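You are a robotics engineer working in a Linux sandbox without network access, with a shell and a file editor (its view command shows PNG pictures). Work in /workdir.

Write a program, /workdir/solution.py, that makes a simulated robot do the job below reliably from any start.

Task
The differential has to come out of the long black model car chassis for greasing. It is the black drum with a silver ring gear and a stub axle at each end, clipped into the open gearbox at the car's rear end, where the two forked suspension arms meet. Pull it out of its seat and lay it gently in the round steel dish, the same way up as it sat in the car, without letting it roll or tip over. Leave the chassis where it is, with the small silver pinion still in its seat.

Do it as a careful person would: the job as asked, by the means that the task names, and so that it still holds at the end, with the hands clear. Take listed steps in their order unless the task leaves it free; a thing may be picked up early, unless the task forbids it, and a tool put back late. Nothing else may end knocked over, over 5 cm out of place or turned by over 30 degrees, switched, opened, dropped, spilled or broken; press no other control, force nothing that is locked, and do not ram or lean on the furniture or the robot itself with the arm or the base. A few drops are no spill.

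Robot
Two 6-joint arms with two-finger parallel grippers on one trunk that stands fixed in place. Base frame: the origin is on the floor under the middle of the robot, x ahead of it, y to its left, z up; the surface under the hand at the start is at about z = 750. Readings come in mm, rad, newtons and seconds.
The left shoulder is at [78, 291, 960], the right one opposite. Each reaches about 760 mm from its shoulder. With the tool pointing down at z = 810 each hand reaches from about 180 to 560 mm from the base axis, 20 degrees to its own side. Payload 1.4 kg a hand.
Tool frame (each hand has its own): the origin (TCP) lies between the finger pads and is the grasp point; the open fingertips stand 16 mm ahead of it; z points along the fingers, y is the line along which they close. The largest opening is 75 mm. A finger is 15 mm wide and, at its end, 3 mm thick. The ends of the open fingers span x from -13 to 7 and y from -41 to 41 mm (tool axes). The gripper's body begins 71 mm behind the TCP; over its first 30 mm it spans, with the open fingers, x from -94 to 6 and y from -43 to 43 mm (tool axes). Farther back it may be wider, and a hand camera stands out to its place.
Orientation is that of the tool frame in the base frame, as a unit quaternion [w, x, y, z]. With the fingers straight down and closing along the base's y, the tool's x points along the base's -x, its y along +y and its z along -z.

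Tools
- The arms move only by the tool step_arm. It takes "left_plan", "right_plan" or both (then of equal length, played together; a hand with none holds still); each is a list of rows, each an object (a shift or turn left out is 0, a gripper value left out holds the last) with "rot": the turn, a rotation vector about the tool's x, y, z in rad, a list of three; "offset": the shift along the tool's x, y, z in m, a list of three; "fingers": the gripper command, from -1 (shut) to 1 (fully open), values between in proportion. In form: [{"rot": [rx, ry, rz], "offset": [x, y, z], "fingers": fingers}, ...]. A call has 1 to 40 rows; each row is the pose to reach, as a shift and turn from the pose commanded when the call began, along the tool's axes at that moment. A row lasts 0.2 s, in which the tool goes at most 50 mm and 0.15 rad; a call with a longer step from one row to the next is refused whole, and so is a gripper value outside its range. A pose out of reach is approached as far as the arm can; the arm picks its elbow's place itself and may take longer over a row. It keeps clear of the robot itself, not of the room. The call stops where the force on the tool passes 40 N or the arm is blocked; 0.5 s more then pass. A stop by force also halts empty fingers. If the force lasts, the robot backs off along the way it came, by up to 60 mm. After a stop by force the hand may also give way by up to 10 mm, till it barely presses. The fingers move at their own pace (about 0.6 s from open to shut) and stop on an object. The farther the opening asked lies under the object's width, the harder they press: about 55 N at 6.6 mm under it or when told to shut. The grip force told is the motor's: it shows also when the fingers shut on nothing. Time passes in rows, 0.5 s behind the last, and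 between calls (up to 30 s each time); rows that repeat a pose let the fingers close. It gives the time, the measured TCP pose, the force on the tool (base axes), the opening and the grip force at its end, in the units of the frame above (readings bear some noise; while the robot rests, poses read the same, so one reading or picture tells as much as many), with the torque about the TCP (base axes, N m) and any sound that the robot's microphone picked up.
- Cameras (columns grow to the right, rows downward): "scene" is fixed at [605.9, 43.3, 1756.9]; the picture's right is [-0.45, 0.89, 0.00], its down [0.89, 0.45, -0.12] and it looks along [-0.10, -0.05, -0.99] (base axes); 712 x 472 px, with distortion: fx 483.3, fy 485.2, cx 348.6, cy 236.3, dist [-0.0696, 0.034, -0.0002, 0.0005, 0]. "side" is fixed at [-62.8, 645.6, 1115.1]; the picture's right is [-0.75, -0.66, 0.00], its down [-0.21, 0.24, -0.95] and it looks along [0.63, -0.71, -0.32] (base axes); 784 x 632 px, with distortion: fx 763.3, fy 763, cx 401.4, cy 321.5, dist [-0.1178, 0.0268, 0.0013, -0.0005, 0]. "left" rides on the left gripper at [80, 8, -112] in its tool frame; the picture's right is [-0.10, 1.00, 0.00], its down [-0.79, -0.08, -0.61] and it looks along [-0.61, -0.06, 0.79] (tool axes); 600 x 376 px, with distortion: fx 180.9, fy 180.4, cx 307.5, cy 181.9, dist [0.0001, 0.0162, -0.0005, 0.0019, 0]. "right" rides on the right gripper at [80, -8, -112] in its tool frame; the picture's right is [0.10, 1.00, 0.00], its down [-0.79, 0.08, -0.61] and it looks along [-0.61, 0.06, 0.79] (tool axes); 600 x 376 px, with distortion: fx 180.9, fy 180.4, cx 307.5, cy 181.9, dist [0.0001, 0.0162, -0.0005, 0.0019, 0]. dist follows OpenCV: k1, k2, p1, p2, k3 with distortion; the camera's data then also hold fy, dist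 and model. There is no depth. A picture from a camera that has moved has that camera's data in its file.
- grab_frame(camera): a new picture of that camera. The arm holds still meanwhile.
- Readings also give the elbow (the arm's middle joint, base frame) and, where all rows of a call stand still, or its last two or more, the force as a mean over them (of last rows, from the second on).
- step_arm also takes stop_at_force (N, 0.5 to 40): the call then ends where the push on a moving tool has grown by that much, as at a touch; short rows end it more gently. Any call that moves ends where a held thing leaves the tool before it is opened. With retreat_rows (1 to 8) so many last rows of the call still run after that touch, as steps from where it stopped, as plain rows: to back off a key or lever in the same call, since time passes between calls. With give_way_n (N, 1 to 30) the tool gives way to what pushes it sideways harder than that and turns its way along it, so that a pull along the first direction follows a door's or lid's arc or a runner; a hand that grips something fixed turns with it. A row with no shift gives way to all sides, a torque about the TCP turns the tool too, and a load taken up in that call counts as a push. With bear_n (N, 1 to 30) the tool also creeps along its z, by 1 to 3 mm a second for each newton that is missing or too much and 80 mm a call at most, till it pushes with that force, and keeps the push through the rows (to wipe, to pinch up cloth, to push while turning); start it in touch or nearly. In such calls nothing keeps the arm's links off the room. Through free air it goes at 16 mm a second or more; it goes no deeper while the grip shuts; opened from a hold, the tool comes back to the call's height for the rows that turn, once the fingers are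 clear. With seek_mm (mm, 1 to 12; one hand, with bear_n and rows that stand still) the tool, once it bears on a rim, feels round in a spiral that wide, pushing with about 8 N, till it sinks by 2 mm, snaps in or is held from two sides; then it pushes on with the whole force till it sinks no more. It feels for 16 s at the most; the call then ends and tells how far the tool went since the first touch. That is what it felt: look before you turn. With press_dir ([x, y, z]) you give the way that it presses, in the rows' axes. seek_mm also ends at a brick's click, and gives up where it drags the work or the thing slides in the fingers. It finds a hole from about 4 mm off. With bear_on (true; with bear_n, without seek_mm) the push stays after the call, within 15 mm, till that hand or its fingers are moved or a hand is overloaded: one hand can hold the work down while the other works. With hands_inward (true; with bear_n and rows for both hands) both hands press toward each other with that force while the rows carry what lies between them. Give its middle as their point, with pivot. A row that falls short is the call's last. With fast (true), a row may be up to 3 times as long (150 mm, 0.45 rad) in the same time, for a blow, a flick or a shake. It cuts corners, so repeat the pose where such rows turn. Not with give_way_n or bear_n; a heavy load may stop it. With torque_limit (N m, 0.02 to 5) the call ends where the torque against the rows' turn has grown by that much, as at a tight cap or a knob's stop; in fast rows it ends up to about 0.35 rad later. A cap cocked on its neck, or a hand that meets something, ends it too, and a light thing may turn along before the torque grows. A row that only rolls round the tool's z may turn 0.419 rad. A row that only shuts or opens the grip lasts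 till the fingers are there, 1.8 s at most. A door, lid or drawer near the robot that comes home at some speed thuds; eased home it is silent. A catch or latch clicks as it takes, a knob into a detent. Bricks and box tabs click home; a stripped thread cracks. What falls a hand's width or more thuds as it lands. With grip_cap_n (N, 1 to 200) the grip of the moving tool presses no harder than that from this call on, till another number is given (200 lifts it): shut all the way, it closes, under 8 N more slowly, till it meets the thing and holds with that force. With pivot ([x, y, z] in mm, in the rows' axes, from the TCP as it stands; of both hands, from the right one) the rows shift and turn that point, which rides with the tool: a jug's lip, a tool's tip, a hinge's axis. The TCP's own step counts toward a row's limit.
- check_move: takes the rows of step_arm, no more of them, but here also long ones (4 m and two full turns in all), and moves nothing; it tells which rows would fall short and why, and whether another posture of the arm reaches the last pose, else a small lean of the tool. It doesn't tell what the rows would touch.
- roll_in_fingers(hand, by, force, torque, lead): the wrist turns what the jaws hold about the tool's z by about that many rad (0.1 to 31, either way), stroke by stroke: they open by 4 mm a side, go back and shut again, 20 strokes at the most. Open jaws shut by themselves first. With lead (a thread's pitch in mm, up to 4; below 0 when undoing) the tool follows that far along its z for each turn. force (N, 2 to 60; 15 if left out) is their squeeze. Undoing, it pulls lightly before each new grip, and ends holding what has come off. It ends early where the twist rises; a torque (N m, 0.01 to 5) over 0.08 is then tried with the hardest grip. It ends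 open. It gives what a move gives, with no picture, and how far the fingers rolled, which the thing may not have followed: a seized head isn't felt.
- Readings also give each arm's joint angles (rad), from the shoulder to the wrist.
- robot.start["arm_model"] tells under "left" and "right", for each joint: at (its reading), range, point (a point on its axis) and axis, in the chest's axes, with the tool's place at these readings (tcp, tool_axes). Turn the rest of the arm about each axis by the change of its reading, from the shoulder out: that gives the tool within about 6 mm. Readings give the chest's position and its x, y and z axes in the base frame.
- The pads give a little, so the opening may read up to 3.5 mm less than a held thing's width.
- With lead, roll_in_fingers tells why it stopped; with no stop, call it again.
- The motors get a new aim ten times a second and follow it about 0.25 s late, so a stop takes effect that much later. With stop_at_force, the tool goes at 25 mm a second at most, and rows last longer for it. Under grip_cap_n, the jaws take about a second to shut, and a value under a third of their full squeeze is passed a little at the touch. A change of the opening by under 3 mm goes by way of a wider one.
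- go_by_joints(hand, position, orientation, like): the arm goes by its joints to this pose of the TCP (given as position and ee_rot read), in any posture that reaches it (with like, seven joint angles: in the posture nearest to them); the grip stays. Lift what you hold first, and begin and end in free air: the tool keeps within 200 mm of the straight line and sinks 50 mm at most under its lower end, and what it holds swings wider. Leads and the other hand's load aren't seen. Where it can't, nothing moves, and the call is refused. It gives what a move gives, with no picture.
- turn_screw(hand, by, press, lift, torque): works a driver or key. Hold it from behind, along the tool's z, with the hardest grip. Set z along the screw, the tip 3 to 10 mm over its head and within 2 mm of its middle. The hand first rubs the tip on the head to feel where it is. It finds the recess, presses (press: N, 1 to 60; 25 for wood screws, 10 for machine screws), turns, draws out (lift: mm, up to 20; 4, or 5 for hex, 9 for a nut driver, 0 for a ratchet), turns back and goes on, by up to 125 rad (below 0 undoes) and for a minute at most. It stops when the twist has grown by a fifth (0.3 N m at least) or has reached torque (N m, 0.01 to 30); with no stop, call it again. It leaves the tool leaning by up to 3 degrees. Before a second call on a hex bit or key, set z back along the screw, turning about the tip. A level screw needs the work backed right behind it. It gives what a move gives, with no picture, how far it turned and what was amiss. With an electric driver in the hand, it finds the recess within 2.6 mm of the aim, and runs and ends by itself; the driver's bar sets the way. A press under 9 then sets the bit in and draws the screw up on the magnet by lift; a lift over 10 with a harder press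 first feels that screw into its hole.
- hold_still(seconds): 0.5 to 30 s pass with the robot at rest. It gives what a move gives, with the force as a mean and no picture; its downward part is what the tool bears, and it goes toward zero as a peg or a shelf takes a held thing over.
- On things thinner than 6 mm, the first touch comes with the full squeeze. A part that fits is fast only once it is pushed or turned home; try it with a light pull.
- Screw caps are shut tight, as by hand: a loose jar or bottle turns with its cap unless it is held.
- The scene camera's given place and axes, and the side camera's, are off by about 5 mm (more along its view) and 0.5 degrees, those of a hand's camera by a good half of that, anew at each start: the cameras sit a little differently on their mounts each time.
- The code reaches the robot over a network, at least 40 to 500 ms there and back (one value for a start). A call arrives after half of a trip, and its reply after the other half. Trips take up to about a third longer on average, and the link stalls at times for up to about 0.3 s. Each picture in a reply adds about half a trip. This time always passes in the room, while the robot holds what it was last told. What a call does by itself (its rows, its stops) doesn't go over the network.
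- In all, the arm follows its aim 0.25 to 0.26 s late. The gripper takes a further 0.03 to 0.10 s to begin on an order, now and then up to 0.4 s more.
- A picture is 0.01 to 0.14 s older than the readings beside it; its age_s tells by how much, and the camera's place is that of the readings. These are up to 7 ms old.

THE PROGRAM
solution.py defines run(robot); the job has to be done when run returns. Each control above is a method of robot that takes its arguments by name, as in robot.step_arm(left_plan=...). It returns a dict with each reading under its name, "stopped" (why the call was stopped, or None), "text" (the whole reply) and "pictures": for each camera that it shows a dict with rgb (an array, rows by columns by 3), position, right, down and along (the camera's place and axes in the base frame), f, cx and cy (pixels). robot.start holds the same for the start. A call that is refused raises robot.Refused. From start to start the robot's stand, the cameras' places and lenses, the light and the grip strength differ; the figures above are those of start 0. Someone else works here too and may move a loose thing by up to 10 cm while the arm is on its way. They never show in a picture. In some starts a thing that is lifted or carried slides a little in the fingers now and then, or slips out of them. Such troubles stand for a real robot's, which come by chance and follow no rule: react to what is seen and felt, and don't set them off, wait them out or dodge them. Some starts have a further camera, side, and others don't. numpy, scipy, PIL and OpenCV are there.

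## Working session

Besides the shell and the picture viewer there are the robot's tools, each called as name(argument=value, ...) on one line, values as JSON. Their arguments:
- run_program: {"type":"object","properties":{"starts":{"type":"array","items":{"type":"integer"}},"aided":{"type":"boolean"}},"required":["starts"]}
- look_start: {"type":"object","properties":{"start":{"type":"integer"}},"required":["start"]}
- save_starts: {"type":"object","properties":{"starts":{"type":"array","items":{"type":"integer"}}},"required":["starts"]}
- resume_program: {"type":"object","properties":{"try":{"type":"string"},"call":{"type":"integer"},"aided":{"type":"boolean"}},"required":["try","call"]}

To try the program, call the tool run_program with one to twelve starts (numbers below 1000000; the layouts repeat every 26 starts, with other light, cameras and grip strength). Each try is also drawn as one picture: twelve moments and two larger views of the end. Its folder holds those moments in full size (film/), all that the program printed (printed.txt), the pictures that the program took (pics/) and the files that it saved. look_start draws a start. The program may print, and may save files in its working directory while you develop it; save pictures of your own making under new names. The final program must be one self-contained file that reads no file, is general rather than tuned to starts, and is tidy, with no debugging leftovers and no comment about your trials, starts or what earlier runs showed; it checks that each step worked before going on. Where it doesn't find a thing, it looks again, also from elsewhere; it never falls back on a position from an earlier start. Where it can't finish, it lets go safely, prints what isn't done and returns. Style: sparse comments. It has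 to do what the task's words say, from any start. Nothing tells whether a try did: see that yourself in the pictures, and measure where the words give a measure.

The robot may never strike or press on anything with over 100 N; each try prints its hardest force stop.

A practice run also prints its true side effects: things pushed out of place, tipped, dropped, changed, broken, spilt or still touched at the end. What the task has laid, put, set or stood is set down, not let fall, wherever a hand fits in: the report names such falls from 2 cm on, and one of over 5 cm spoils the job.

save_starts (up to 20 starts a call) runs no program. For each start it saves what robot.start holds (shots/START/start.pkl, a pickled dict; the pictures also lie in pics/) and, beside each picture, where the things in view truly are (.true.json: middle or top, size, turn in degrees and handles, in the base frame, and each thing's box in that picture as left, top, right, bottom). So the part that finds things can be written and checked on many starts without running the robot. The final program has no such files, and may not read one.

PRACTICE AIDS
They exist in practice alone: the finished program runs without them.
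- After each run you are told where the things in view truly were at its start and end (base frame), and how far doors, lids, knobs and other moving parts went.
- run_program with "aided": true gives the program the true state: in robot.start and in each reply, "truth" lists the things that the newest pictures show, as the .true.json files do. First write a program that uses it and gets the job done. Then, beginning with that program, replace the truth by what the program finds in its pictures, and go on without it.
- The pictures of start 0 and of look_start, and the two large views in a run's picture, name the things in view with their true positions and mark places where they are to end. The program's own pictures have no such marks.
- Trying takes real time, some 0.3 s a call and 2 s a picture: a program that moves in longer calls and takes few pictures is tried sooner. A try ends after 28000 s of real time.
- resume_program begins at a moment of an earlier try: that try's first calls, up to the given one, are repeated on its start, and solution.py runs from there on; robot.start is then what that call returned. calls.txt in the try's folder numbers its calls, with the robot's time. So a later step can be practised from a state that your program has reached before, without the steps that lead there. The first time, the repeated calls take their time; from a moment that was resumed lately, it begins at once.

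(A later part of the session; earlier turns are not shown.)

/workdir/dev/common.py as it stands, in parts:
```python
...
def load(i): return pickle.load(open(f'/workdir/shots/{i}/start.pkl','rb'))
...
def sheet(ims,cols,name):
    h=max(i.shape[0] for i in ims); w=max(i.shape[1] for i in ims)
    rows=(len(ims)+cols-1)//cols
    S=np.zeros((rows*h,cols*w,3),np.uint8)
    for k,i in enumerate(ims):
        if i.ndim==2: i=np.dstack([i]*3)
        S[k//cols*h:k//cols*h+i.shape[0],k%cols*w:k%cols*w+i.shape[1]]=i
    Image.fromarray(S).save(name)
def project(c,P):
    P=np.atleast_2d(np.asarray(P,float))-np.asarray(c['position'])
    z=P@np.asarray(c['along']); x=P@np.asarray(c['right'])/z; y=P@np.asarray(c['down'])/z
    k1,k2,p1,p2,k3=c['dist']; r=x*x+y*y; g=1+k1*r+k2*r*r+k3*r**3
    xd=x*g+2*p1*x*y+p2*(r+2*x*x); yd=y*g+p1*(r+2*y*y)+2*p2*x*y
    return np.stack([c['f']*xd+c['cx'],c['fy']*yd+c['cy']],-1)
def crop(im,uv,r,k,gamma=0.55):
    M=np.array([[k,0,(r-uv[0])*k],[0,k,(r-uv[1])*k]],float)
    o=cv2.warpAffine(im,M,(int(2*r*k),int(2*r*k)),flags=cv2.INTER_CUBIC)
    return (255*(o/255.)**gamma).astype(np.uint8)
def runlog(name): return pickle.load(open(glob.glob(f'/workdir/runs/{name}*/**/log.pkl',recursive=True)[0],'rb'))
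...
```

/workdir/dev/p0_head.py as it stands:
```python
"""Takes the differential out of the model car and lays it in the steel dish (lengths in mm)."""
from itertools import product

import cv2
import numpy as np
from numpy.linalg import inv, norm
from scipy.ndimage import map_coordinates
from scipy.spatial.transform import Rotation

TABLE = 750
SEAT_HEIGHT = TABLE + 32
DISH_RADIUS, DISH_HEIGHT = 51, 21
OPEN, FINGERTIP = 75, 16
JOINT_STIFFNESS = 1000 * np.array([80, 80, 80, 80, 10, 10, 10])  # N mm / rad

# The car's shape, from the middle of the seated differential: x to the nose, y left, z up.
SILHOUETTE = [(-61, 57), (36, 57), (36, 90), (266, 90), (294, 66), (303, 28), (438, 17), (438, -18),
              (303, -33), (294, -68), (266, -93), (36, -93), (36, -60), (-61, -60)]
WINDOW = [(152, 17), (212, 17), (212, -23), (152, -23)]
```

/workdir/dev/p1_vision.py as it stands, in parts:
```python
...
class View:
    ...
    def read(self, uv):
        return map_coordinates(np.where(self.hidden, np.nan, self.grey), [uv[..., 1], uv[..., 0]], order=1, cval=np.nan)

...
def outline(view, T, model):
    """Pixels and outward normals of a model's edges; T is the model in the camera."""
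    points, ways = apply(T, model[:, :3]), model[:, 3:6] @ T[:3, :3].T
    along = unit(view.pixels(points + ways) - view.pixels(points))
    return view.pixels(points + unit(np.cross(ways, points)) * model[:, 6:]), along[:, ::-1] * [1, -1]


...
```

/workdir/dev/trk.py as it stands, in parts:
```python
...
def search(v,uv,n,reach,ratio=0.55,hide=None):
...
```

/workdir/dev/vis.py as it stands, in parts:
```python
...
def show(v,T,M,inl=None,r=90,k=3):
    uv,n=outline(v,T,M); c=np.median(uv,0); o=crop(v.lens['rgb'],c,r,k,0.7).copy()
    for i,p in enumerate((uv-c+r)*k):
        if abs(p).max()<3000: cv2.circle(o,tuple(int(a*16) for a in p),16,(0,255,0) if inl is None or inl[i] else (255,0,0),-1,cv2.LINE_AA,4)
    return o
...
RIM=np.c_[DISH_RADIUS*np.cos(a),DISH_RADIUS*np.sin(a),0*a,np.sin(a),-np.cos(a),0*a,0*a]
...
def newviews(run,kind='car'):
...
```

View /workdir/runs/010_start0/film.png

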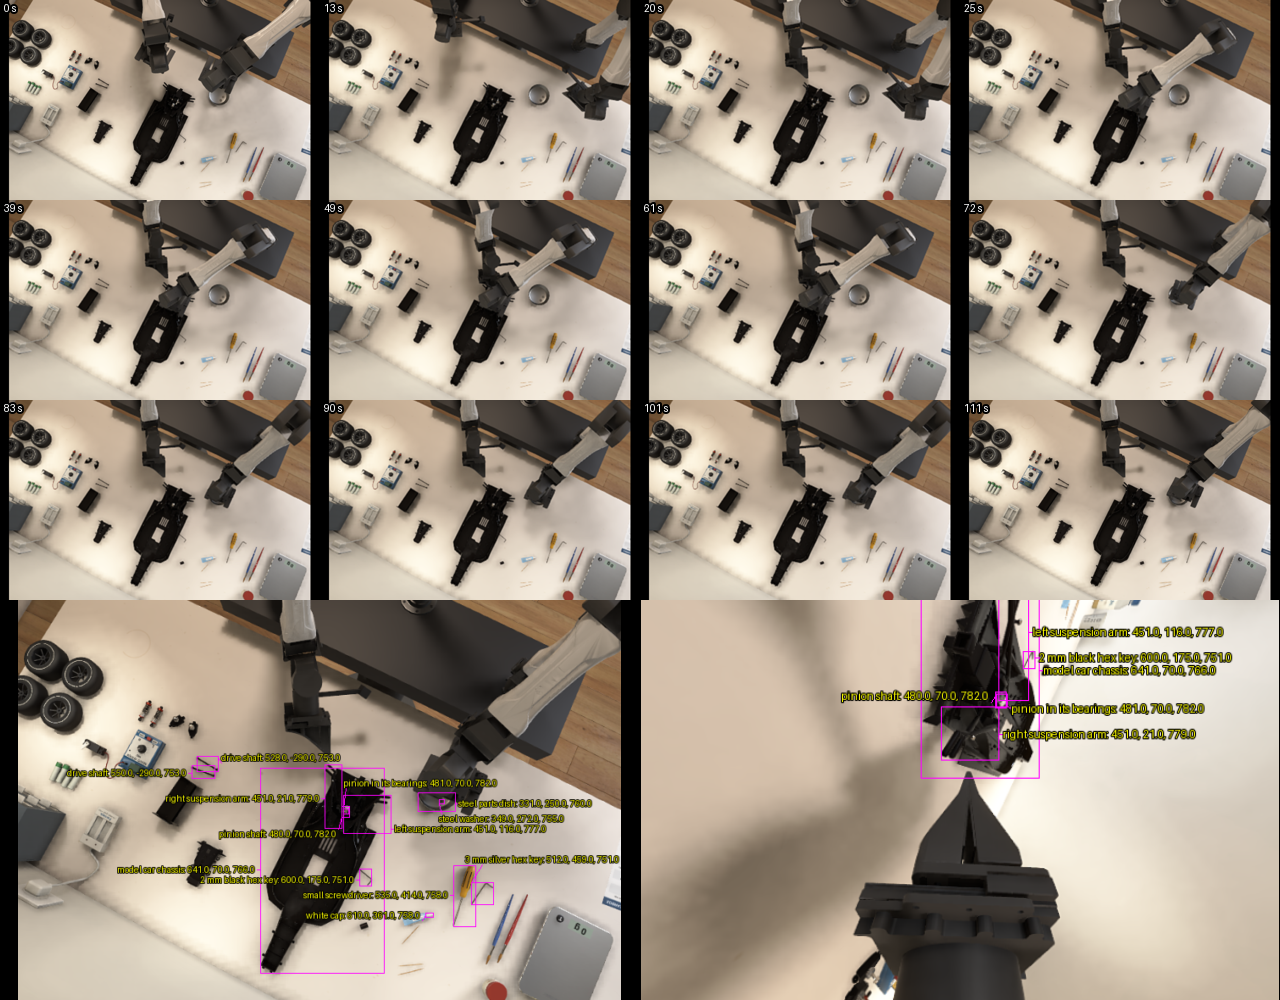

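```bash
cd /workdir/dev; cut -c1-150 ../runs/010_start0/printed.txt | head -40; cat > t.py <<'E'
from vis import *
L=runlog('010_start0')
g=[e for e in L if e['kind']=='grab_frame'][-6:]
ims=[]
for e in g:
    cam=e['args']['camera']; p=e['reply']['pictures'][cam]
    if cam=='left': ims.append(crop(p['rgb'],(305,135),100,3,.7))
    else: ims.append(crop(p['rgb'],project(p,[330,250,770])[0],75,4,.7))
sheet(ims,3,'a.png')
E
python3 t.py
```

```text
6.2 cal left 0.98 [0.1, 0.2, 0.3, 2.1, 0.7, -4.1] 
9.1 cal right 0.98 [0.0, 0.0, -0.1, 1.8, 0.1, -0.5] 
12.7 found 0.91 [0.0, 0.0, 0.0, 468.0, 72.0, 782.0] [342 236 771] 
17.0 car right 179 179 [-51.8, -20.9, 101.5] [3.9, -0.8, 1.1, -5.7, -2.9, 5.8] 
23.0 car left 233 233 [6.4, 6.6, 82.3] [-0.6, -2.0, -1.7, -8.6, -7.5, 7.2] 
25.1 car left 246 246 [1.7, 1.3, 51.2] [0.0, 0.0, -0.0, -2.0, -1.5, 1.7] 
27.3 car left 235 235 [0.8, -0.8, 40.6] [-0.1, 0.1, -0.0, -1.0, -0.2, 0.0] 
29.2 car left 219 219 [-3.2, 1.6, 33.7] [0.0, -0.0, 0.1, -0.4, 0.0, 0.3] 
31.6 car left 210 210 [-2.3, 0.6, 25.1] [0.1, 0.1, 0.0, -0.7, -0.2, 0.1] 
33.7 car left 205 205 [-1.9, -0.9, 17.9] [-0.2, -0.0, -0.1, -0.4, 0.1, -0.1] 
35.9 car left 192 192 [-2.9, -0.5, 9.9] [0.1, 0.0, 0.1, -0.2, 0.4, 0.0] 
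38.6 car left 201 201 [-2.8, 1.3, 9.4] [0.1, 0.1, 0.2, -0.2, -2.1, 0.3] 
38.6 GRIP 61.2 [-0.2, -0.4, -0.1, 0.1, 1.3, -1.3] 
41.4 car right 88 122 [-49.6, -36.5, 23.2] [-5.0, 0.1, 1.1, -13.5, 3.1, 2.7] 
44.0 car right 140 140 [-52.7, -7.8, 18.2] [0.5, 0.0, 0.1, 4.5, -0.0, -0.3] 
49.4 PRESS [-0.6, 0.4, 0.4, -3.1, 2.6, -9.5] 
52.1 pull 0.5 
53.8 !! ['heard: pop'] None
53.8 pull 0.8 
55.5 pull 3.5 
57.3 pull 6.7 
67.0 car left 238 238 [-5.6, 0.5, 46.8] [-0.1, -0.2, 0.1, 1.8, 0.8, 0.7] 
71.7 dish 0.66 85 [6.2, -9.8, 57.0] [0.5, -0.2, 0.0, -10.3, 12.0, -5.7] 
74.4 dish 1 71 [1.3, 2.5, 39.2] [0.4, -0.1, -0.0, -1.8, -2.4, -0.3] 
77.0 dish 1 90 [-3.0, 2.5, 19.5] [0.2, 1.1, -0.0, -0.4, -0.9, 0.9] 
79.0 dish 1 86 [-5.7, 2.9, 12.2] [-0.3, 0.1, -0.0, -0.7, -0.1, -0.2] 
80.8 dish 1 93 [-1.9, 0.5, 15.2] [0.1, -0.0, 0.0, 0.9, 1.3, -0.1] 
83.2 lower [0.8, -1.3, 5.7] 0.4 [('steel', [330.0, 250.0, 760.0], -90.0, 0, None), ('diffe', [332.0, 252.0, 774.0], -90.0, 13, None), ('crown', [332.0
84.7 lower [1.1, -1.4, 3.2] -0.1 [('steel', [330.0, 250.0, 760.0], -90.0, 0, None), ('diffe', [333.0, 252.0, 771.0], -90.0, 13, None), ('crown', [333.
86.4 lower [1.9, -1.7, 2.2] 0.9 [('steel', [330.0, 250.0, 760.0], -90.0, 0, None), ('diffe', [334.0, 252.0, 770.0], -90.0, 13, None), ('crown', [334.0
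88.1 lower [1.8, -2.1, 0.9] 1.6 [('steel', [330.0, 250.0, 760.0], -90.0, 0, None), ('diffe', [334.0, 252.0, 769.0], -90.0, 13, None), ('crown', [334.0
89.9 lower [1.9, -2.3, 0.5] 3.2 [('steel', [330.0, 250.0, 760.0], -90.0, 0, None), ('diffe', [334.0, 252.0, 769.0], -90.0, 13, None), ('crown', [334.0
91.8 lower [2.3, -1.6, 0.2] 4.9 [('steel', [330.0, 250.0, 760.0], -90.0, 0, None), ('diffe', [334.0, 252.0, 769.0], -90.0, 13, None), ('crown', [334.0
93.3 lower [2.8, -1.2, 0.1] 6.8 [('steel', [330.0, 250.0, 760.0], -90.0, 0, None), ('diffe', [335.0, 252.0, 769.0], -90.0, 13, None), ('crown', [335.0
95.1 lower [3.0, -1.4, -0.1] 8.6 [('steel', [330.0, 250.0, 760.0], -90.0, 0, None), ('diffe', [335.0, 252.0, 769.0], -90.0, 13, None), ('crown', [335.
98.4 unloaded [4.2, -1.7, 0.8] [('steel', [331.0, 250.0, 760.0], -90.0, 0, None), ('diffe', [336.0, 252.0, 769.0], -90.0, 13, None), ('crown', [336.0,
100.5 opened [3.8, -1.5, 0.7] [('steel', [331.0, 250.0, 760.0], -90.0, 0, None), ('crown', [336.0, 253.0, 769.0], None, None, 3.0), ('diffe', [336.0, 
105.6 clear [('steel', [331.0, 250.0, 760.0], -90.0, 0, None), ('crown', [336.0, 253.0, 769.0], None, None, 3.0), ('diffe', [336.0, 250.0, 768.0], -90
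110.1 end [('steel', [331.0, 250.0, 760.0], -90.0, 0, None), ('crown', [336.0, 253.0, 769.0], None, None, 3.0), ('diffe', [336.0, 250.0, 768.0], -90.0
```

View /workdir/dev/a.png

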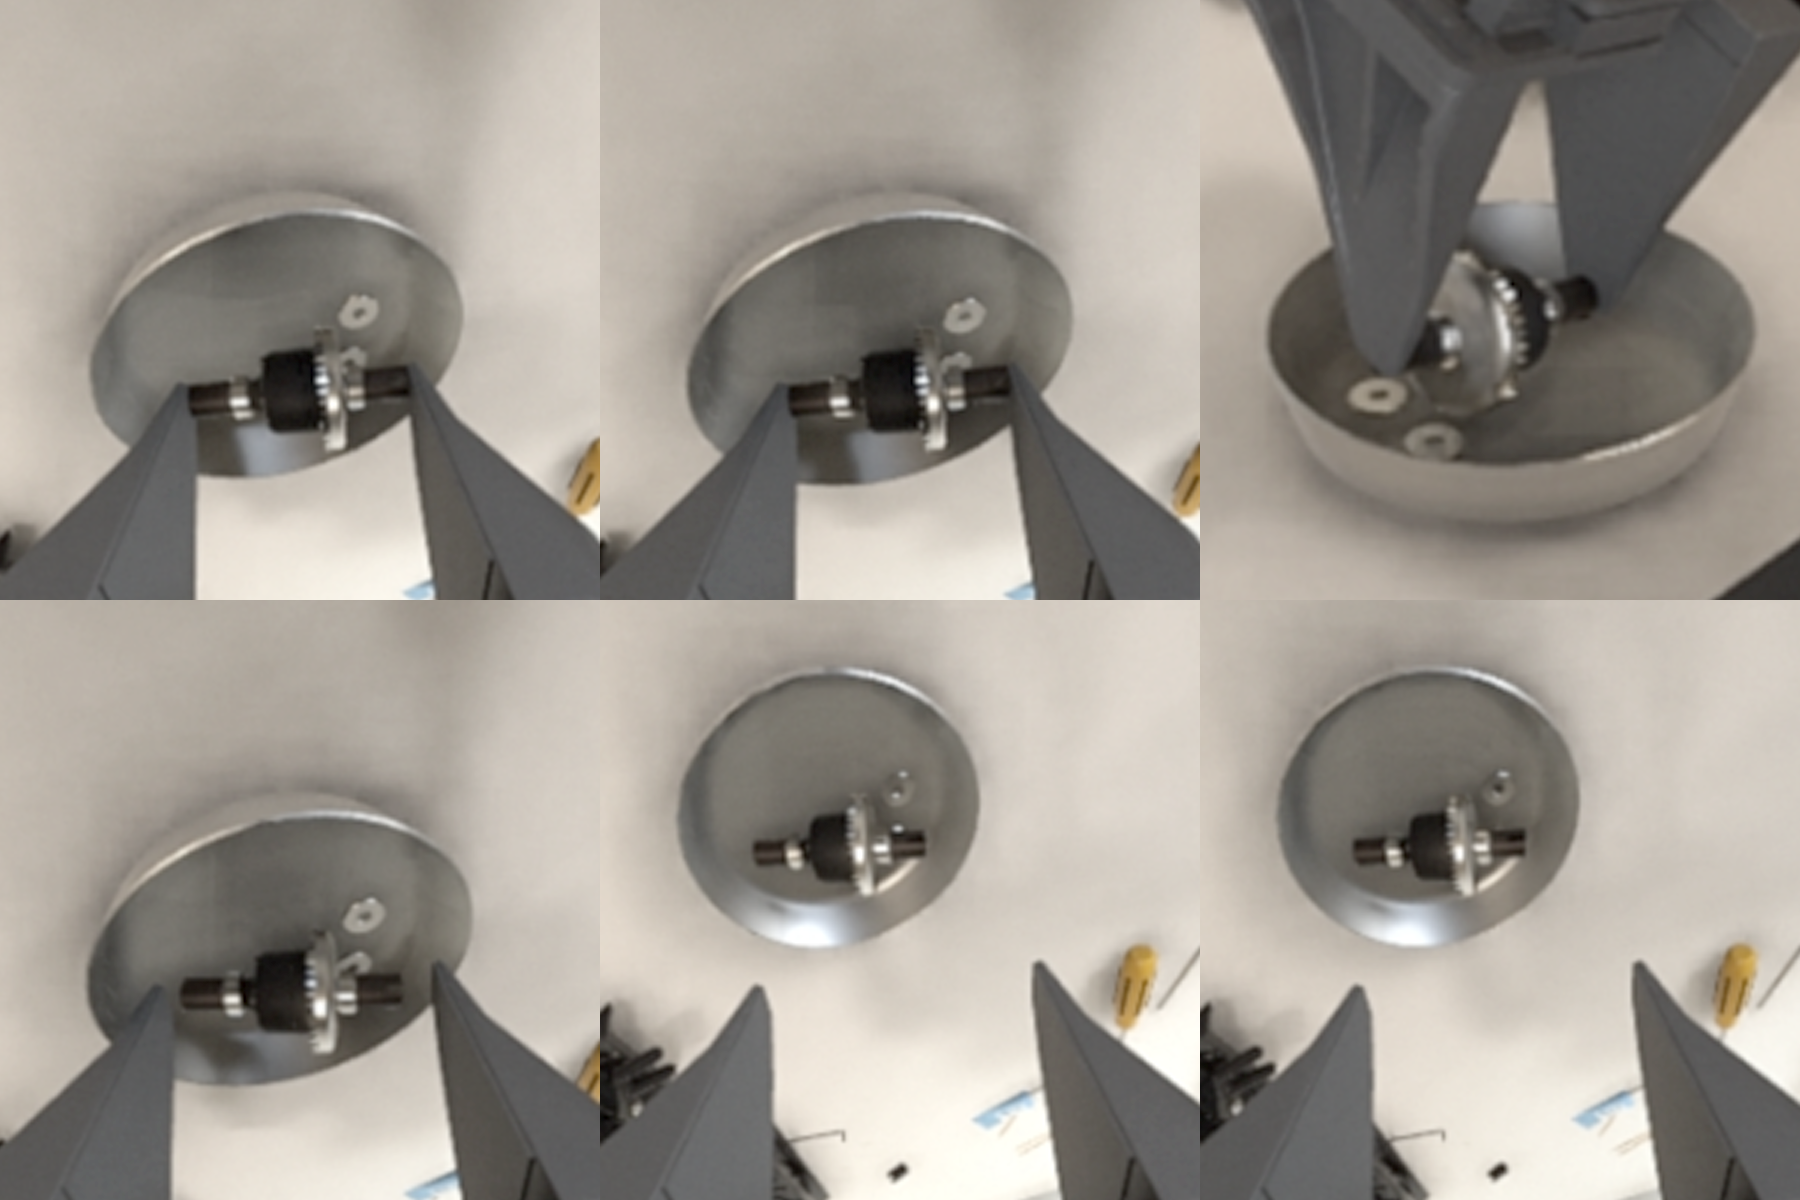

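```bash
cd /workdir/dev; sed -n 28,75p ../runs/010_start0/calls.txt | cut -c1-110; cat coll.py; cat kin.py
```

```text
28 39.0 s grab_frame
29 41.4 s step_arm
30 41.8 s grab_frame
31 44.0 s step_arm
32 44.4 s grab_frame
33 47.0 s step_arm
34 49.4 s step_arm
35 50.6 s step_arm
36 52.1 s step_arm
37 53.8 s step_arm
38 55.5 s step_arm
39 57.3 s step_arm
40 59.2 s step_arm
41 61.3 s step_arm
42 63.4 s step_arm
43 65.1 s step_arm
44 67.0 s step_arm
45 67.4 s grab_frame
46 71.7 s step_arm
47 72.1 s grab_frame
48 74.4 s step_arm
49 74.9 s grab_frame
50 77.0 s step_arm
51 77.4 s grab_frame
52 79.0 s step_arm
53 79.3 s grab_frame
54 80.8 s step_arm
55 81.2 s grab_frame
56 83.2 s step_arm
57 84.7 s step_arm
58 86.4 s step_arm
59 88.1 s step_arm
60 89.9 s step_arm
61 91.8 s step_arm
62 93.3 s step_arm
63 95.1 s step_arm
64 95.5 s grab_frame
65 96.1 s grab_frame
66 98.4 s step_arm
67 100.5 s step_arm
68 101.0 s grab_frame
69 103.7 s step_arm
70 105.6 s step_arm
71 106.0 s grab_frame
72 110.1 s hold_still
73 110.6 s grab_frame
from kin import *; from trk import *
from scipy.spatial import cKDTree
import itertools
np.set_printoptions(suppress=True,precision=2,linewidth=170)
def box(x,y,z,d=8): return np.array(list(itertools.product(*[np.linspace(a,b,max(2,int(abs(b-a)/d)+1)) for a,b in (x,y,z)])))
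def hand(gap,sg):
    P=[]
    for z in np.arange(16,-72,-4):
        x0=np.interp(-z,[-16,22,50,62,71],[-8,-35,-68,-94,-94]); t=np.interp(-z,[-16,18,61],[3,9,26])
        for x in np.linspace(x0,8,int((8-x0)/6)+2):
            tt=np.interp(x,[x0,8],[min(t,8),t])
            for s in (1,-1): P.append([[x,s*gap/2,z],[x,s*(gap/2+tt),z]])
    P.append(box((-94,6),(-43,43),(-101,-71))); P.append(box((-94,-74),(-20,20),(-130,-101)))
    a=np.arange(0,6.28,.3)
    for z in range(-215,-100,8): P.append(np.c_[-44+30*np.cos(a),30*np.sin(a),a*0+z])
    P.append(box((-14,80),(-6,6),(-136,-120))); P.append(box((70,108),(sg*8-14,sg*8+14),(-142,-104)))
    P.append(box((-120,-20),(-35,35),(-270,-170),14))
    return np.vstack(P)
def line(*pts):
    return np.vstack([np.linspace(a,b,int(np.linalg.norm(np.subtract(a,b))/4)+2) for a,b in zip(pts[:-1],pts[1:])])
OB=np.vstack([line((60,-10,-5),(0,-47,2),(-45,-67,4),(-54,-88,4)),line((-35,-65,4),(-41,-88,4)),line((10,-40,-15),(50,-48,-8),(90,-72,-2),(200,-82,0),(270,-70,0)),box((-18,30),(-31,31),(6,6)),box((-17,17),(-12,12),(17,17))])
s=load(0); ML=s['arm_model']['left']; MR=s['arm_model']['right']
def jac(m,q):
    T=fk(m,q); J=np.zeros((6,7))
    for i in range(7):
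        U=fk(m,q+np.eye(7)[i]*1e-5); J[:3,i]=(U[:3,3]-T[:3,3])/1e-5; J[3:,i]=Rot.from_matrix(U[:3,:3]@T[:3,:3].T).as_rotvec()/1e-5
    return J
HL=hand(71,1); HR=hand(0,-1)
def leftcloud(lean=20,gap=71,hs=(0,20,40,60)):
    HL=hand(gap,1)
    G=pose(R('y',-lean)@DOWN)@pose(p=[-1,0,-13]); return np.vstack([ap(G,HL)+[0,0,h] for h in hs])
if __name__=='__main__':
    tl=cKDTree(leftcloud()); to=cKDTree(OB); D=np.array([456,72,782]); out=[]
    for P in [(-35,0,0),(-42,-5,0),(-48,-30,-17),(-50,-45,-17),(95,-15,-30),(100,-35,-30),(120,-15,-30),(120,-40,-30),(140,-35,-30),(60,-80,-30)]:
        res=[]
        for tilt in (15,25,35,45,55):
            for az in range(0,121,20):
                for yaw in range(-120,121,30):
                    Rm=R('z',az)@R('y',-tilt)@R('z',yaw-az)@DOWN
                    T=pose(Rm,P)@pose(p=[0,0,-16]); C=ap(T,HR)
                    far=HR[:,2]<-25
                    low=C[far,2].min()+32
                    if low<20: continue
                    cl=tl.query(C[::3],distance_upper_bound=60)[0].min()
                    if cl<12: continue
                    co=to.query(C,distance_upper_bound=60)[0].min()
                    if co<8: continue
                    q,e=ik(MR,T[:3,3]+D,Rm,[-.5,.8,0,1.3,.5,1.5,0])
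                    if e>3 or q[3]<.7 or abs(q[4])>1.2 or abs(q[6])>1.9: continue
                    res.append((min(cl,35)+min(co,15)+20*min(q[3],1.2),tilt,az,yaw,round(min(cl,60)),round(min(co,60)),round(low),q.round(2),jac(MR,q)[2].round()))
        res.sort(key=lambda r:-r[0]); print(P,len(res),flush=True)
        for r in res[:4]: print('   ',*r[1:])
from common import *
from scipy.spatial.transform import Rotation as Rot
def fk(m,q):
    T=np.eye(4)
    for i in range(7):
        a=np.array(m['axis'][i],float)
        if not a.any(): continue
        a/=np.linalg.norm(a)
        Rm=Rot.from_rotvec(a*(q[i]-m['at'][i])).as_matrix(); p=np.array(m['point'][i])
        J=np.eye(4); J[:3,:3]=Rm; J[:3,3]=p-Rm@p; T=T@J
    E=np.eye(4); E[:3,:3]=np.array(m['tool_axes']).T; E[:3,3]=m['tcp']
    T=T@E; T[2,3]+=960; return T
def ik(m,p,Rm,q0=None):
    from scipy.optimize import least_squares
    def r(q):
        T=fk(m,q); return np.r_[T[:3,3]-p,200*Rot.from_matrix(T[:3,:3]@Rm.T).as_rotvec(),q[2]]
    s=least_squares(r,m['at'] if q0 is None else q0); return s.x,np.linalg.norm(s.fun)
DOWN=np.array([[-1.,0,0],[0,1,0],[0,0,-1]])
def R(ax,deg): return Rot.from_euler(ax,deg,degrees=True).as_matrix()
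if __name__=='__main__':
    m=load(2)['arm_model']['left']
    print(fk(m,[0.565, 1.208, 0.0, 0.49, 1.292, 1.574, 0.564]).round(2))
    for p in ([456,22,832],[456,72,832],[456,22,795]):
        for lean in (0,10,20,30):
            q,e=ik(m,np.array(p),R('y',-lean)@DOWN); print(p,lean,q.round(2),round(e,1))
    L=runlog('003_start2'); ims=[]
    for e in L:
        if e['tag'] in('v2','v3','v4','v5','r1','r2'): ims.append((255*(e['reply']['pictures'][e['cam']]['rgb']/255.)**.6).astype(np.uint8))
    sheet(ims,3,'a.png')
```

```bash
cd /workdir/dev; cat > probe.py <<'E'
import numpy as np, pickle
from numpy.linalg import inv
from scipy.spatial.transform import Rotation
def pose(rot=None, at=(0,0,0)):
    T=np.eye(4); T[:3,3]=at
    if rot is not None: T[:3,:3]=rot
    return T
def shift(x,y,z): return pose(at=(x,y,z))
def turn(a,d): return pose(Rotation.from_euler(a,d,degrees=True).as_matrix())
def untwist(T): return np.r_[Rotation.from_matrix(T[:3,:3]).as_rotvec(),T[:3,3]]
def twist(x): return pose(Rotation.from_rotvec(x[:3]).as_matrix(),x[3:6])
DOWN=turn('y',180)
def qp(r,side):
    w,x,y,z=r[side+'_ee_rot']; return pose(Rotation.from_quat([x,y,z,w]).as_matrix(),r[side+'_position'])
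def rows(aim,poses,g=None):
    out=[]
    for T in poses:
        x=untwist(inv(aim)@T); out.append({'rot':x[:3].tolist(),'offset':(x[3:]/1000).tolist()})
        if g is not None: out[-1]['fingers']=g
    return out
def tr(r): return [(t['name'][:5],t['centre'],t.get('tilt'),t.get('now')) for t in r.get('truth',[]) if t['name'] in('differential','crown gear')]
E
cat probe.py > ../solution.py; cat >> ../solution.py <<'E'
def run(robot):
    r=robot.start; P=qp(r,'left'); aim=P; print(tr(r))
    def go(poses,g=None):
        nonlocal aim,r
        r=robot.step_arm(left_plan=rows(aim,poses,g)); aim=poses[-1]; print(np.round(r['left_position'],1),r['left_finger_gap'],tr(r))
    c=(P@shift(0,0,11))[:3,3]
    go([shift(0,0,2*f)@shift(*c)@turn('x',-14*f)@shift(*-c)@P for f in np.linspace(0,1,6)[1:]])
    for i in range(4): go([shift(0,0,-1)@aim,shift(0,0,-2)@aim])
    go([aim]*5,0.9)
    go([aim]*5)
    go([shift(0,0,4*i)@aim for i in range(1,12)])
    r=robot.hold_still(seconds=2); print(tr(r))
E
```

```text
(no output)
```

resume_program(try="010_start0", call=56, aided=true)

```text
start 0: the program ran to its end; ended at 101 s after 9 calls; force stops 0; side effects: none; picture: runs/011_start0/film.png
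truly, at the start (base frame, mm): model car chassis middle [642.0, 70.0, 766.0], turned -90.0 degrees; steel parts dish middle [330.0, 250.0, 760.0], turned -90.0 degrees; right suspension arm middle [452.0, 22.0, 779.0], turned to -0.0 degrees (shut 0.0, open 22.0); steel washer middle [327.0, 276.0, 755.0], turned -50.0 degrees; steel washer middle [348.0, 272.0, 755.0], turned -90.0 degrees; differential middle [456.0, 72.0, 782.0], turned -90.0 degrees; crown gear middle [456.0, 75.0, 782.0], turned to -0.0 degrees (shut 0.0, open 360.0); left suspension arm middle [453.0, 117.0, 777.0], turned to -0.0 degrees (shut 0.0, open 22.0); pinion shaft middle [481.0, 71.0, 782.0], turned to -0.0 degrees (shut 0.0, open 360.0); pinion in its bearings middle [482.0, 71.0, 782.0], turned -90.0 degrees; drive shaft middle [528.0, -290.0, 753.0], turned -94.0 degrees; drive shaft middle [550.0, -290.0, 753.0], turned -84.0 degrees; hub carrier middle [468.0, -364.0, 766.0], turned -70.0 degrees; 2 mm black hex key middle [600.0, 175.0, 751.0], turned -102.0 degrees; small screwdriver middle [535.0, 414.0, 758.0], turned 7.0 degrees; hub carrier middle [467.0, -411.0, 766.0], turned -120.0 degrees
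truly, at the end (base frame, mm): model car chassis middle [641.0, 70.0, 766.0], turned -90.0 degrees; steel parts dish middle [330.0, 250.0, 760.0], turned -90.0 degrees; crown gear middle [336.0, 245.0, 769.0], turned to 3.0 degrees (shut 0.0, open 360.0); differential middle [336.0, 242.0, 768.0], turned -89.0 degrees; steel washer middle [327.0, 276.0, 755.0], turned -50.0 degrees; steel washer middle [348.0, 272.0, 755.0], turned -90.0 degrees; right suspension arm middle [451.0, 21.0, 779.0], turned to -0.0 degrees (shut 0.0, open 22.0); pinion shaft middle [480.0, 70.0, 782.0], turned to 8.9 degrees (shut 0.0, open 360.0); pinion in its bearings middle [481.0, 70.0, 782.0], turned -90.0 degrees; left suspension arm middle [451.0, 116.0, 777.0], turned to -0.0 degrees (shut 0.0, open 22.0); small screwdriver middle [535.0, 414.0, 758.0], turned 7.0 degrees; 3 mm silver hex key middle [512.0, 459.0, 751.0], turned -10.0 degrees; 2 mm black hex key middle [600.0, 175.0, 751.0], turned -102.0 degrees; drive shaft middle [528.0, -290.0, 753.0], turned -94.0 degrees; white cap middle [610.0, 361.0, 758.0], turned 39.0 degrees; drive shaft middle [550.0, -290.0, 753.0], turned -84.0 degrees
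truly, parts that move: right suspension arm turns from 0 (shut) to 22 (open) degrees: -0 at the start, -0 to -0 on the way, -0 at the end; crown gear turns from 0 (shut) to 360 (open) degrees: -0 at the start, -2.3 to 3 on the way, 3 at the end; left suspension arm turns from 0 (shut) to 22 (open) degrees: -0 at the start, -0 to -0 on the way, -0 at the end; pinion shaft turns from 0 (shut) to 360 (open) degrees: -0 at the start, -0.3 to 8.9 on the way, 8.9 at the end
[('diffe', [332.0, 252.0, 774.0], 13, None), ('crown', [332.0, 255.0, 774.0], None, 3.0)]
[328.  248.7 788.9] 61.2 [('diffe', [332.0, 250.0, 772.0], 5, None), ('crown', [332.0, 253.0, 772.0], None, 3.0)]
[328.2 248.4 788.1] 61.2 [('diffe', [333.0, 250.0, 772.0], 4, None), ('crown', [332.0, 253.0, 772.0], None, 3.0)]
[330.  248.1 788.2] 61.2 [('diffe', [334.0, 249.0, 772.0], 4, None), ('crown', [334.0, 252.0, 772.0], None, 3.0)]
[330.6 247.8 787.2] 61.2 [('diffe', [335.0, 249.0, 771.0], 4, None), ('crown', [335.0, 252.0, 771.0], None, 3.0)]
[330.7 247.7 787. ] 61.2 [('diffe', [335.0, 249.0, 771.0], 4, None), ('crown', [335.0, 252.0, 771.0], None, 3.0)]
[330.9 247.7 787.4] 71.4 [('crown', [336.0, 245.0, 769.0], None, 3.0), ('diffe', [336.0, 242.0, 768.0], 17, None)]
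[330.9 247.7 787.4] 71.4 [('crown', [336.0, 245.0, 769.0], None, 3.0), ('diffe', [336.0, 242.0, 768.0], 17, None)]
[326.2 248.7 823.4] 71.4 [('crown', [336.0, 245.0, 769.0], None, 3.0), ('diffe', [336.0, 242.0, 768.0], 17, None)]
[('crown', [336.0, 245.0, 769.0], None, 3.0), ('diffe', [336.0, 242.0, 768.0], 17, None)]
```

```bash
cd /workdir/dev; cat probe.py > ../solution.py; cat >> ../solution.py <<'E'
def run(robot):
    r=robot.start; out={}
    P=qp(r,'left')
    for x,y in [(280,200),(230,200),(190,200),(280,110),(220,130),(280,290),(220,270),(330,250)]:
        for lean in (20,10,0):
            for yaw in (-60,-30,0,30,60):
                T=lambda z: shift(x,y,z)@turn('z',yaw)@turn('x',15)@turn('y',-lean)@DOWN@shift(-1,0,-11)
                q=robot.check_move(left_plan=rows(P,[T(z) for z in (850,800,780,770,760,750,740)]))
                out[x,y,lean,yaw]={k:v for k,v in q.items() if k!='pictures'}
    pickle.dump(out,open('probe.pkl','wb'))
    print(out[280,200,20,0]); print(out[330,250,20,0])
E
```

```text
(no output)
```

run_program(starts=[1], aided=true)

```text
start 1: the program ran to its end; ended at 9 s after 120 calls; force stops 0; side effects: none; picture: runs/012_start1/film.png
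truly, at the start (base frame, mm): model car chassis middle [592.0, 20.0, 766.0], turned -90.0 degrees; steel parts dish middle [280.0, 200.0, 760.0], turned -90.0 degrees; steel washer middle [298.0, 222.0, 755.0], turned -90.0 degrees; steel washer middle [277.0, 226.0, 755.0], turned -50.0 degrees; right suspension arm middle [402.0, -29.0, 779.0], turned to -0.0 degrees (shut 0.0, open 22.0); left suspension arm middle [403.0, 67.0, 777.0], turned to -0.0 degrees (shut 0.0, open 22.0); differential middle [406.0, 22.0, 782.0], turned -90.0 degrees; crown gear middle [406.0, 25.0, 782.0], turned to -0.0 degrees (shut 0.0, open 360.0); pinion shaft middle [431.0, 21.0, 782.0], turned to -0.0 degrees (shut 0.0, open 360.0); pinion in its bearings middle [432.0, 21.0, 782.0], turned -90.0 degrees; small screwdriver middle [486.0, 364.0, 758.0], turned 7.0 degrees; 2 mm black hex key middle [550.0, 125.0, 751.0], turned -102.0 degrees; 3 mm silver hex key middle [462.0, 409.0, 751.0], turned -10.0 degrees; white cap middle [560.0, 311.0, 758.0], turned 39.0 degrees; thread lock tube middle [579.0, 288.0, 756.0], turned 39.0 degrees; drive shaft middle [478.0, -340.0, 753.0], turned -94.0 degrees
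truly, at the end (base frame, mm): model car chassis middle [592.0, 20.0, 766.0], turned -90.0 degrees; steel parts dish middle [280.0, 200.0, 760.0], turned -90.0 degrees; steel washer middle [298.0, 222.0, 755.0], turned -90.0 degrees; steel washer middle [277.0, 226.0, 755.0], turned -50.0 degrees; right suspension arm middle [402.0, -29.0, 779.0], turned to -0.0 degrees (shut 0.0, open 22.0); left suspension arm middle [403.0, 67.0, 777.0], turned to -0.0 degrees (shut 0.0, open 22.0); differential middle [406.0, 22.0, 782.0], turned -90.0 degrees; crown gear middle [406.0, 25.0, 782.0], turned to -0.0 degrees (shut 0.0, open 360.0); pinion shaft middle [431.0, 21.0, 782.0], turned to -0.0 degrees (shut 0.0, open 360.0); pinion in its bearings middle [432.0, 21.0, 782.0], turned -90.0 degrees; small screwdriver middle [486.0, 364.0, 758.0], turned 7.0 degrees; 2 mm black hex key middle [550.0, 125.0, 751.0], turned -102.0 degrees; 3 mm silver hex key middle [462.0, 409.0, 751.0], turned -10.0 degrees; white cap middle [560.0, 311.0, 758.0], turned 39.0 degrees; thread lock tube middle [579.0, 288.0, 756.0], turned 39.0 degrees; drive shaft middle [478.0, -340.0, 753.0], turned -94.0 degrees
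truly, parts that move: right suspension arm turns from 0 (shut) to 22 (open) degrees: -0 at the start, -0 to -0 on the way, -0 at the end; left suspension arm turns from 0 (shut) to 22 (open) degrees: -0 at the start, -0 to -0 on the way, -0 at the end; crown gear turns from 0 (shut) to 360 (open) degrees: -0 at the start, -0 to -0 on the way, -0 at the end; pinion shaft turns from 0 (shut) to 360 (open) degrees: -0 at the start, -0 to -0 on the way, -0 at the end
 766.0], 'size': [185.0, 508.0, 32.0], 'yaw': -90.0, 'tilt': 0, 'foot_top_z': [750.0, 782.0]}, {'name': 'steel parts dish', 'centre': [280.0, 200.0, 760.0], 'size': [104.0, 101.0, 21.0], 'yaw': -90.0, 'tilt': 0, 'foot_top_z': [750.0, 771.0]}, {'name': 'steel washer', 'centre': [298.0, 222.0, 755.0], 'size': [11.0, 13.0, 1.0], 'yaw': -90.0, 'tilt': 0, 'foot_top_z': [754.0, 755.0]}, {'name': 'steel washer', 'centre': [277.0, 226.0, 755.0], 'size': [11.0, 13.0, 1.0], 'yaw': -50.0, 'tilt': 0, 'foot_top_z': [754.0, 755.0]}, {'name': 'right suspension arm', 'centre': [402.0, -29.0, 779.0], 'handles': [[358.0, -63.0, 786.0]], 'moves': 'turns', 'axis': [-1.0, -0.04, -0.02], 'pivot': [418.0, -1.0, 769.0], 'now': -0.0, 'shut_open': [0.0, 22.0]}, {'name': 'left suspension arm', 'centre': [403.0, 67.0, 777.0], 'handles': [[364.0, 100.0, 782.0]], 'moves': 'turns', 'axis': [1.0, -0.09, 0.03], 'pivot': [418.0, 45.0, 769.0], 'now': -0.0, 'shut_open': [0.0, 22.0]}, {'name': 'differential', 'centre': [406.0, 22.0, 782.0], 'size': [36.0, 12.0, 12.0], 'yaw': -90.0, 'tilt': 0, 'foot_top_z': [776.0, 788.0]}, {'name': 'crown gear', 'centre': [406.0, 25.0, 782.0], 'handles': [[406.0, 22.0, 794.0]], 'moves': 'turns', 'axis': [0.0, -1.0, 0.0], 'pivot': [406.0, 22.0, 782.0], 'now': -0.0, 'shut_open': [0.0, 360.0]}, {'name': 'pinion shaft',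 'centre': [431.0, 21.0, 782.0], 'moves': 'turns', 'axis': [1.0, 0.0, 0.0], 'pivot': [448.0, 21.0, 782.0], 'now': -0.0, 'shut_open': [0.0, 360.0]}, {'name': 'pinion in its bearings', 'centre': [432.0, 21.0, 782.0], 'size': [11.0, 9.0, 11.0], 'yaw': -90.0, 'tilt': 0, 'foot_top_z': [776.0, 788.0]}, {'name': 'small screwdriver', 'centre': [486.0, 364.0, 758.0], 'size': [148.0, 19.0, 17.0], 'yaw': 7.0, 'tilt': 0, 'foot_top_z': [750.0, 767.0]}, {'name': '2 mm black hex key', 'centre': [550.0, 125.0, 751.0], 'size': [53.0, 18.0, 2.0], 'yaw': -102.0, 'tilt': 0, 'foot_top_z': [750.0, 752.0]}, {'name': '3 mm silver hex key', 'centre': [462.0, 409.0, 751.0], 'size': [65.0, 23.0, 3.0], 'yaw': -10.0, 'tilt': 0, 'foot_top_z': [750.0, 753.0]}, {'name': 'white cap', 'centre': [560.0, 311.0, 758.0], 'size': [9.0, 10.0, 17.0], 'yaw': 39.0, 'tilt': 86, 'foot_top_z': [752.0, 765.0]}, {'name': 'thread lock tube', 'centre': [579.0, 288.0, 756.0], 'size': [22.0, 14.0, 70.0], 'yaw': 39.0, 'tilt': 86, 'foot_top_z': [744.0, 769.0]}, {'name': 'drive shaft', 'centre': [478.0, -340.0, 753.0], 'size': [64.0, 10.0, 6.0], 'yaw': -94.0, 'tilt': 0, 'foot_top_z': [750.0, 756.0]}]}
```

```bash
cd /workdir/dev; cat > t.py <<'E'
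import pickle,re,glob
o=pickle.load(open(glob.glob('/workdir/runs/012_start1/**/probe.pkl',recursive=True)[0],'rb'))
print({k:v for k,v in o[280,200,20,0].items() if k!='truth'})
print({k:v for k,v in o[330,250,20,0].items() if k!='truth'})
last=None
for k,v in o.items():
    t=v['text']
    m=re.search(r'row (\d+)',t)
    if k[:3]!=last: print(); print(k[:3],end=': '); last=k[:3]
    print(k[3],'ok' if not m else 'r'+m.group(1)+('B' if 'body' in t else 'J' if 'joint' in t else '?'),end=' | ')
E
python3 t.py
```

```text
{'stopped': None, 'text': "left hand would fall short: row 3, 4, 5, 6, 7 (row 3: the arm would meet the robot's body; short by 5.0 mm and 0.0 rad; no clear posture reaches the last pose from here; it does with the tool turned by [0.0, 0.244, 0.07] rad about the base axes)", 'left hand would fall short': "row 3, 4, 5, 6, 7 (row 3: the arm would meet the robot's body; short by 5.0 mm and 0.0 rad; no clear posture reaches the last pose from here; it does with the tool turned by [0.0, 0.244, 0.07] rad about the base axes)"}
{'stopped': None, 'text': 'every row is in reach', 'every row is in reach': ''}

(280, 200, 20): -60 ok | -30 r3B | 0 r3B | 30 r5B | 60 ok | 
(280, 200, 10): -60 ok | -30 r6B | 0 r6B | 30 ok | 60 ok | 
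(280, 200, 0): -60 ok | -30 ok | 0 ok | 30 ok | 60 ok | 
(230, 200, 20): -60 r2B | -30 r1B | 0 r3B | 30 r3B | 60 r7B | 
(230, 200, 10): -60 r2B | -30 r5B | 0 r5B | 30 r5B | 60 ok | 
(230, 200, 0): -60 r2B | -30 r7B | 0 r7B | 30 ok | 60 ok | 
(190, 200, 20): -60 r1B | -30 r1B | 0 r2B | 30 r2B | 60 r1B | 
(190, 200, 10): -60 r1B | -30 r1B | 0 r5B | 30 r2B | 60 r1B | 
(190, 200, 0): -60 r1B | -30 r1B | 0 r7B | 30 r3B | 60 r1B | 
(280, 110, 20): -60 ok | -30 r3B | 0 r3B | 30 r5B | 60 ok | 
(280, 110, 10): -60 ok | -30 r6B | 0 r6B | 30 ok | 60 ok | 
(280, 110, 0): -60 r1? | -30 ok | 0 ok | 30 ok | 60 ok | 
(220, 130, 20): -60 r2B | -30 r2B | 0 r3B | 30 r3B | 60 r4B | 
(220, 130, 10): -60 r2B | -30 r5B | 0 r5B | 30 r5B | 60 ok | 
(220, 130, 0): -60 r2B | -30 r7B | 0 r7B | 30 r7B | 60 ok | 
(280, 290, 20): -60 ok | -30 r3B | 0 r3B | 30 r5B | 60 ok | 
(280, 290, 10): -60 ok | -30 r6B | 0 r6B | 30 ok | 60 ok | 
(280, 290, 0): -60 ok | -30 ok | 0 ok | 30 ok | 60 ok | 
(220, 270, 20): -60 r2B | -30 r1B | 0 r1B | 30 r3B | 60 r4B | 
(220, 270, 10): -60 r2B | -30 r1B | 0 r1B | 30 r5B | 60 ok | 
(220, 270, 0): -60 r2B | -30 r1B | 0 r7B | 30 r7B | 60 ok | 
(330, 250, 20): -60 ok | -30 ok | 0 ok | 30 ok | 60 ok | 
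(330, 250, 10): -60 ok | -30 ok | 0 ok | 30 ok | 60 ok | 
(330, 250, 0): -60 ok | -30 ok | 0 ok | 30 ok | 60 ok | 
```

```bash
cd /workdir/dev; cat > t.py <<'E'
from vis import *
# look at radial profiles of edge strength for floor circle candidates
out=[]
for run in ('009_start2','010_start0','010_start1'):
    for r,cam,v,T in newviews(run,'dish'):
        if run=='009_start2' and out: continue
        out.append((v,T))
a=np.radians(np.arange(0,360,3))
def circ(r,z): return np.c_[r*np.cos(a),r*np.sin(a),0*a+z,np.sin(a),-np.cos(a),0*a,0*a]
def sc(v,T,M):
    uv,n=outline(v,T,M); t=n[:,::-1]*[1,-1]
    L=lambda p: np.log(np.maximum(v.read(p)/v.white,.25))
    gn=(L(uv+n)-L(uv-n))/2; gt=(L(uv+t)-L(uv-t))/2
    return np.nan_to_num((gn**2-gt**2)/(gn**2+gt**2+.02**2)).mean()
print('   ',np.arange(34,50))
for z in range(-19,-9,1):
    print(z,np.round([100*np.mean([sc(v,T,circ(r,z)) for v,T in out]) for r in range(34,50)]).astype(int))
ims=[show(v,T,np.vstack([RIM,circ(41,-17)])[::2],r=80,k=2.8) for v,T in out]
sheet(ims,4,'a.png')
E
python3 t.py
```

```text
    [34 35 36 37 38 39 40 41 42 43 44 45 46 47 48 49]
-19 [14 15 19 22 21 24 35 44 49 52 48 34 26 25 23 22]
-18 [14 17 19 20 19 25 40 48 51 46 43 35 20 20 21 23]
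-17 [15 18 19 16 20 28 41 51 48 45 37 32 16 14 21 24]
-16 [15 18 18 18 21 29 40 50 48 41 32 25 21 15 19 25]
-15 [14 16 18 20 25 30 38 45 47 37 26 17 21 15 17 23]
-14 [12 15 18 23 26 28 34 42 43 35 23 13 19 23 18 20]
-13 [10 14 19 24 26 27 30 35 37 30 21 13 16 25 19 20]
-12 [10 14 19 23 24 27 27 29 30 28 23 13 14 23 24 20]
-11 [11 14 17 20 23 25 23 23 24 26 24 13 15 23 27 22]
-10 [12 13 14 17 20 21 21 20 17 23 22 14 16 23 24 23]
```

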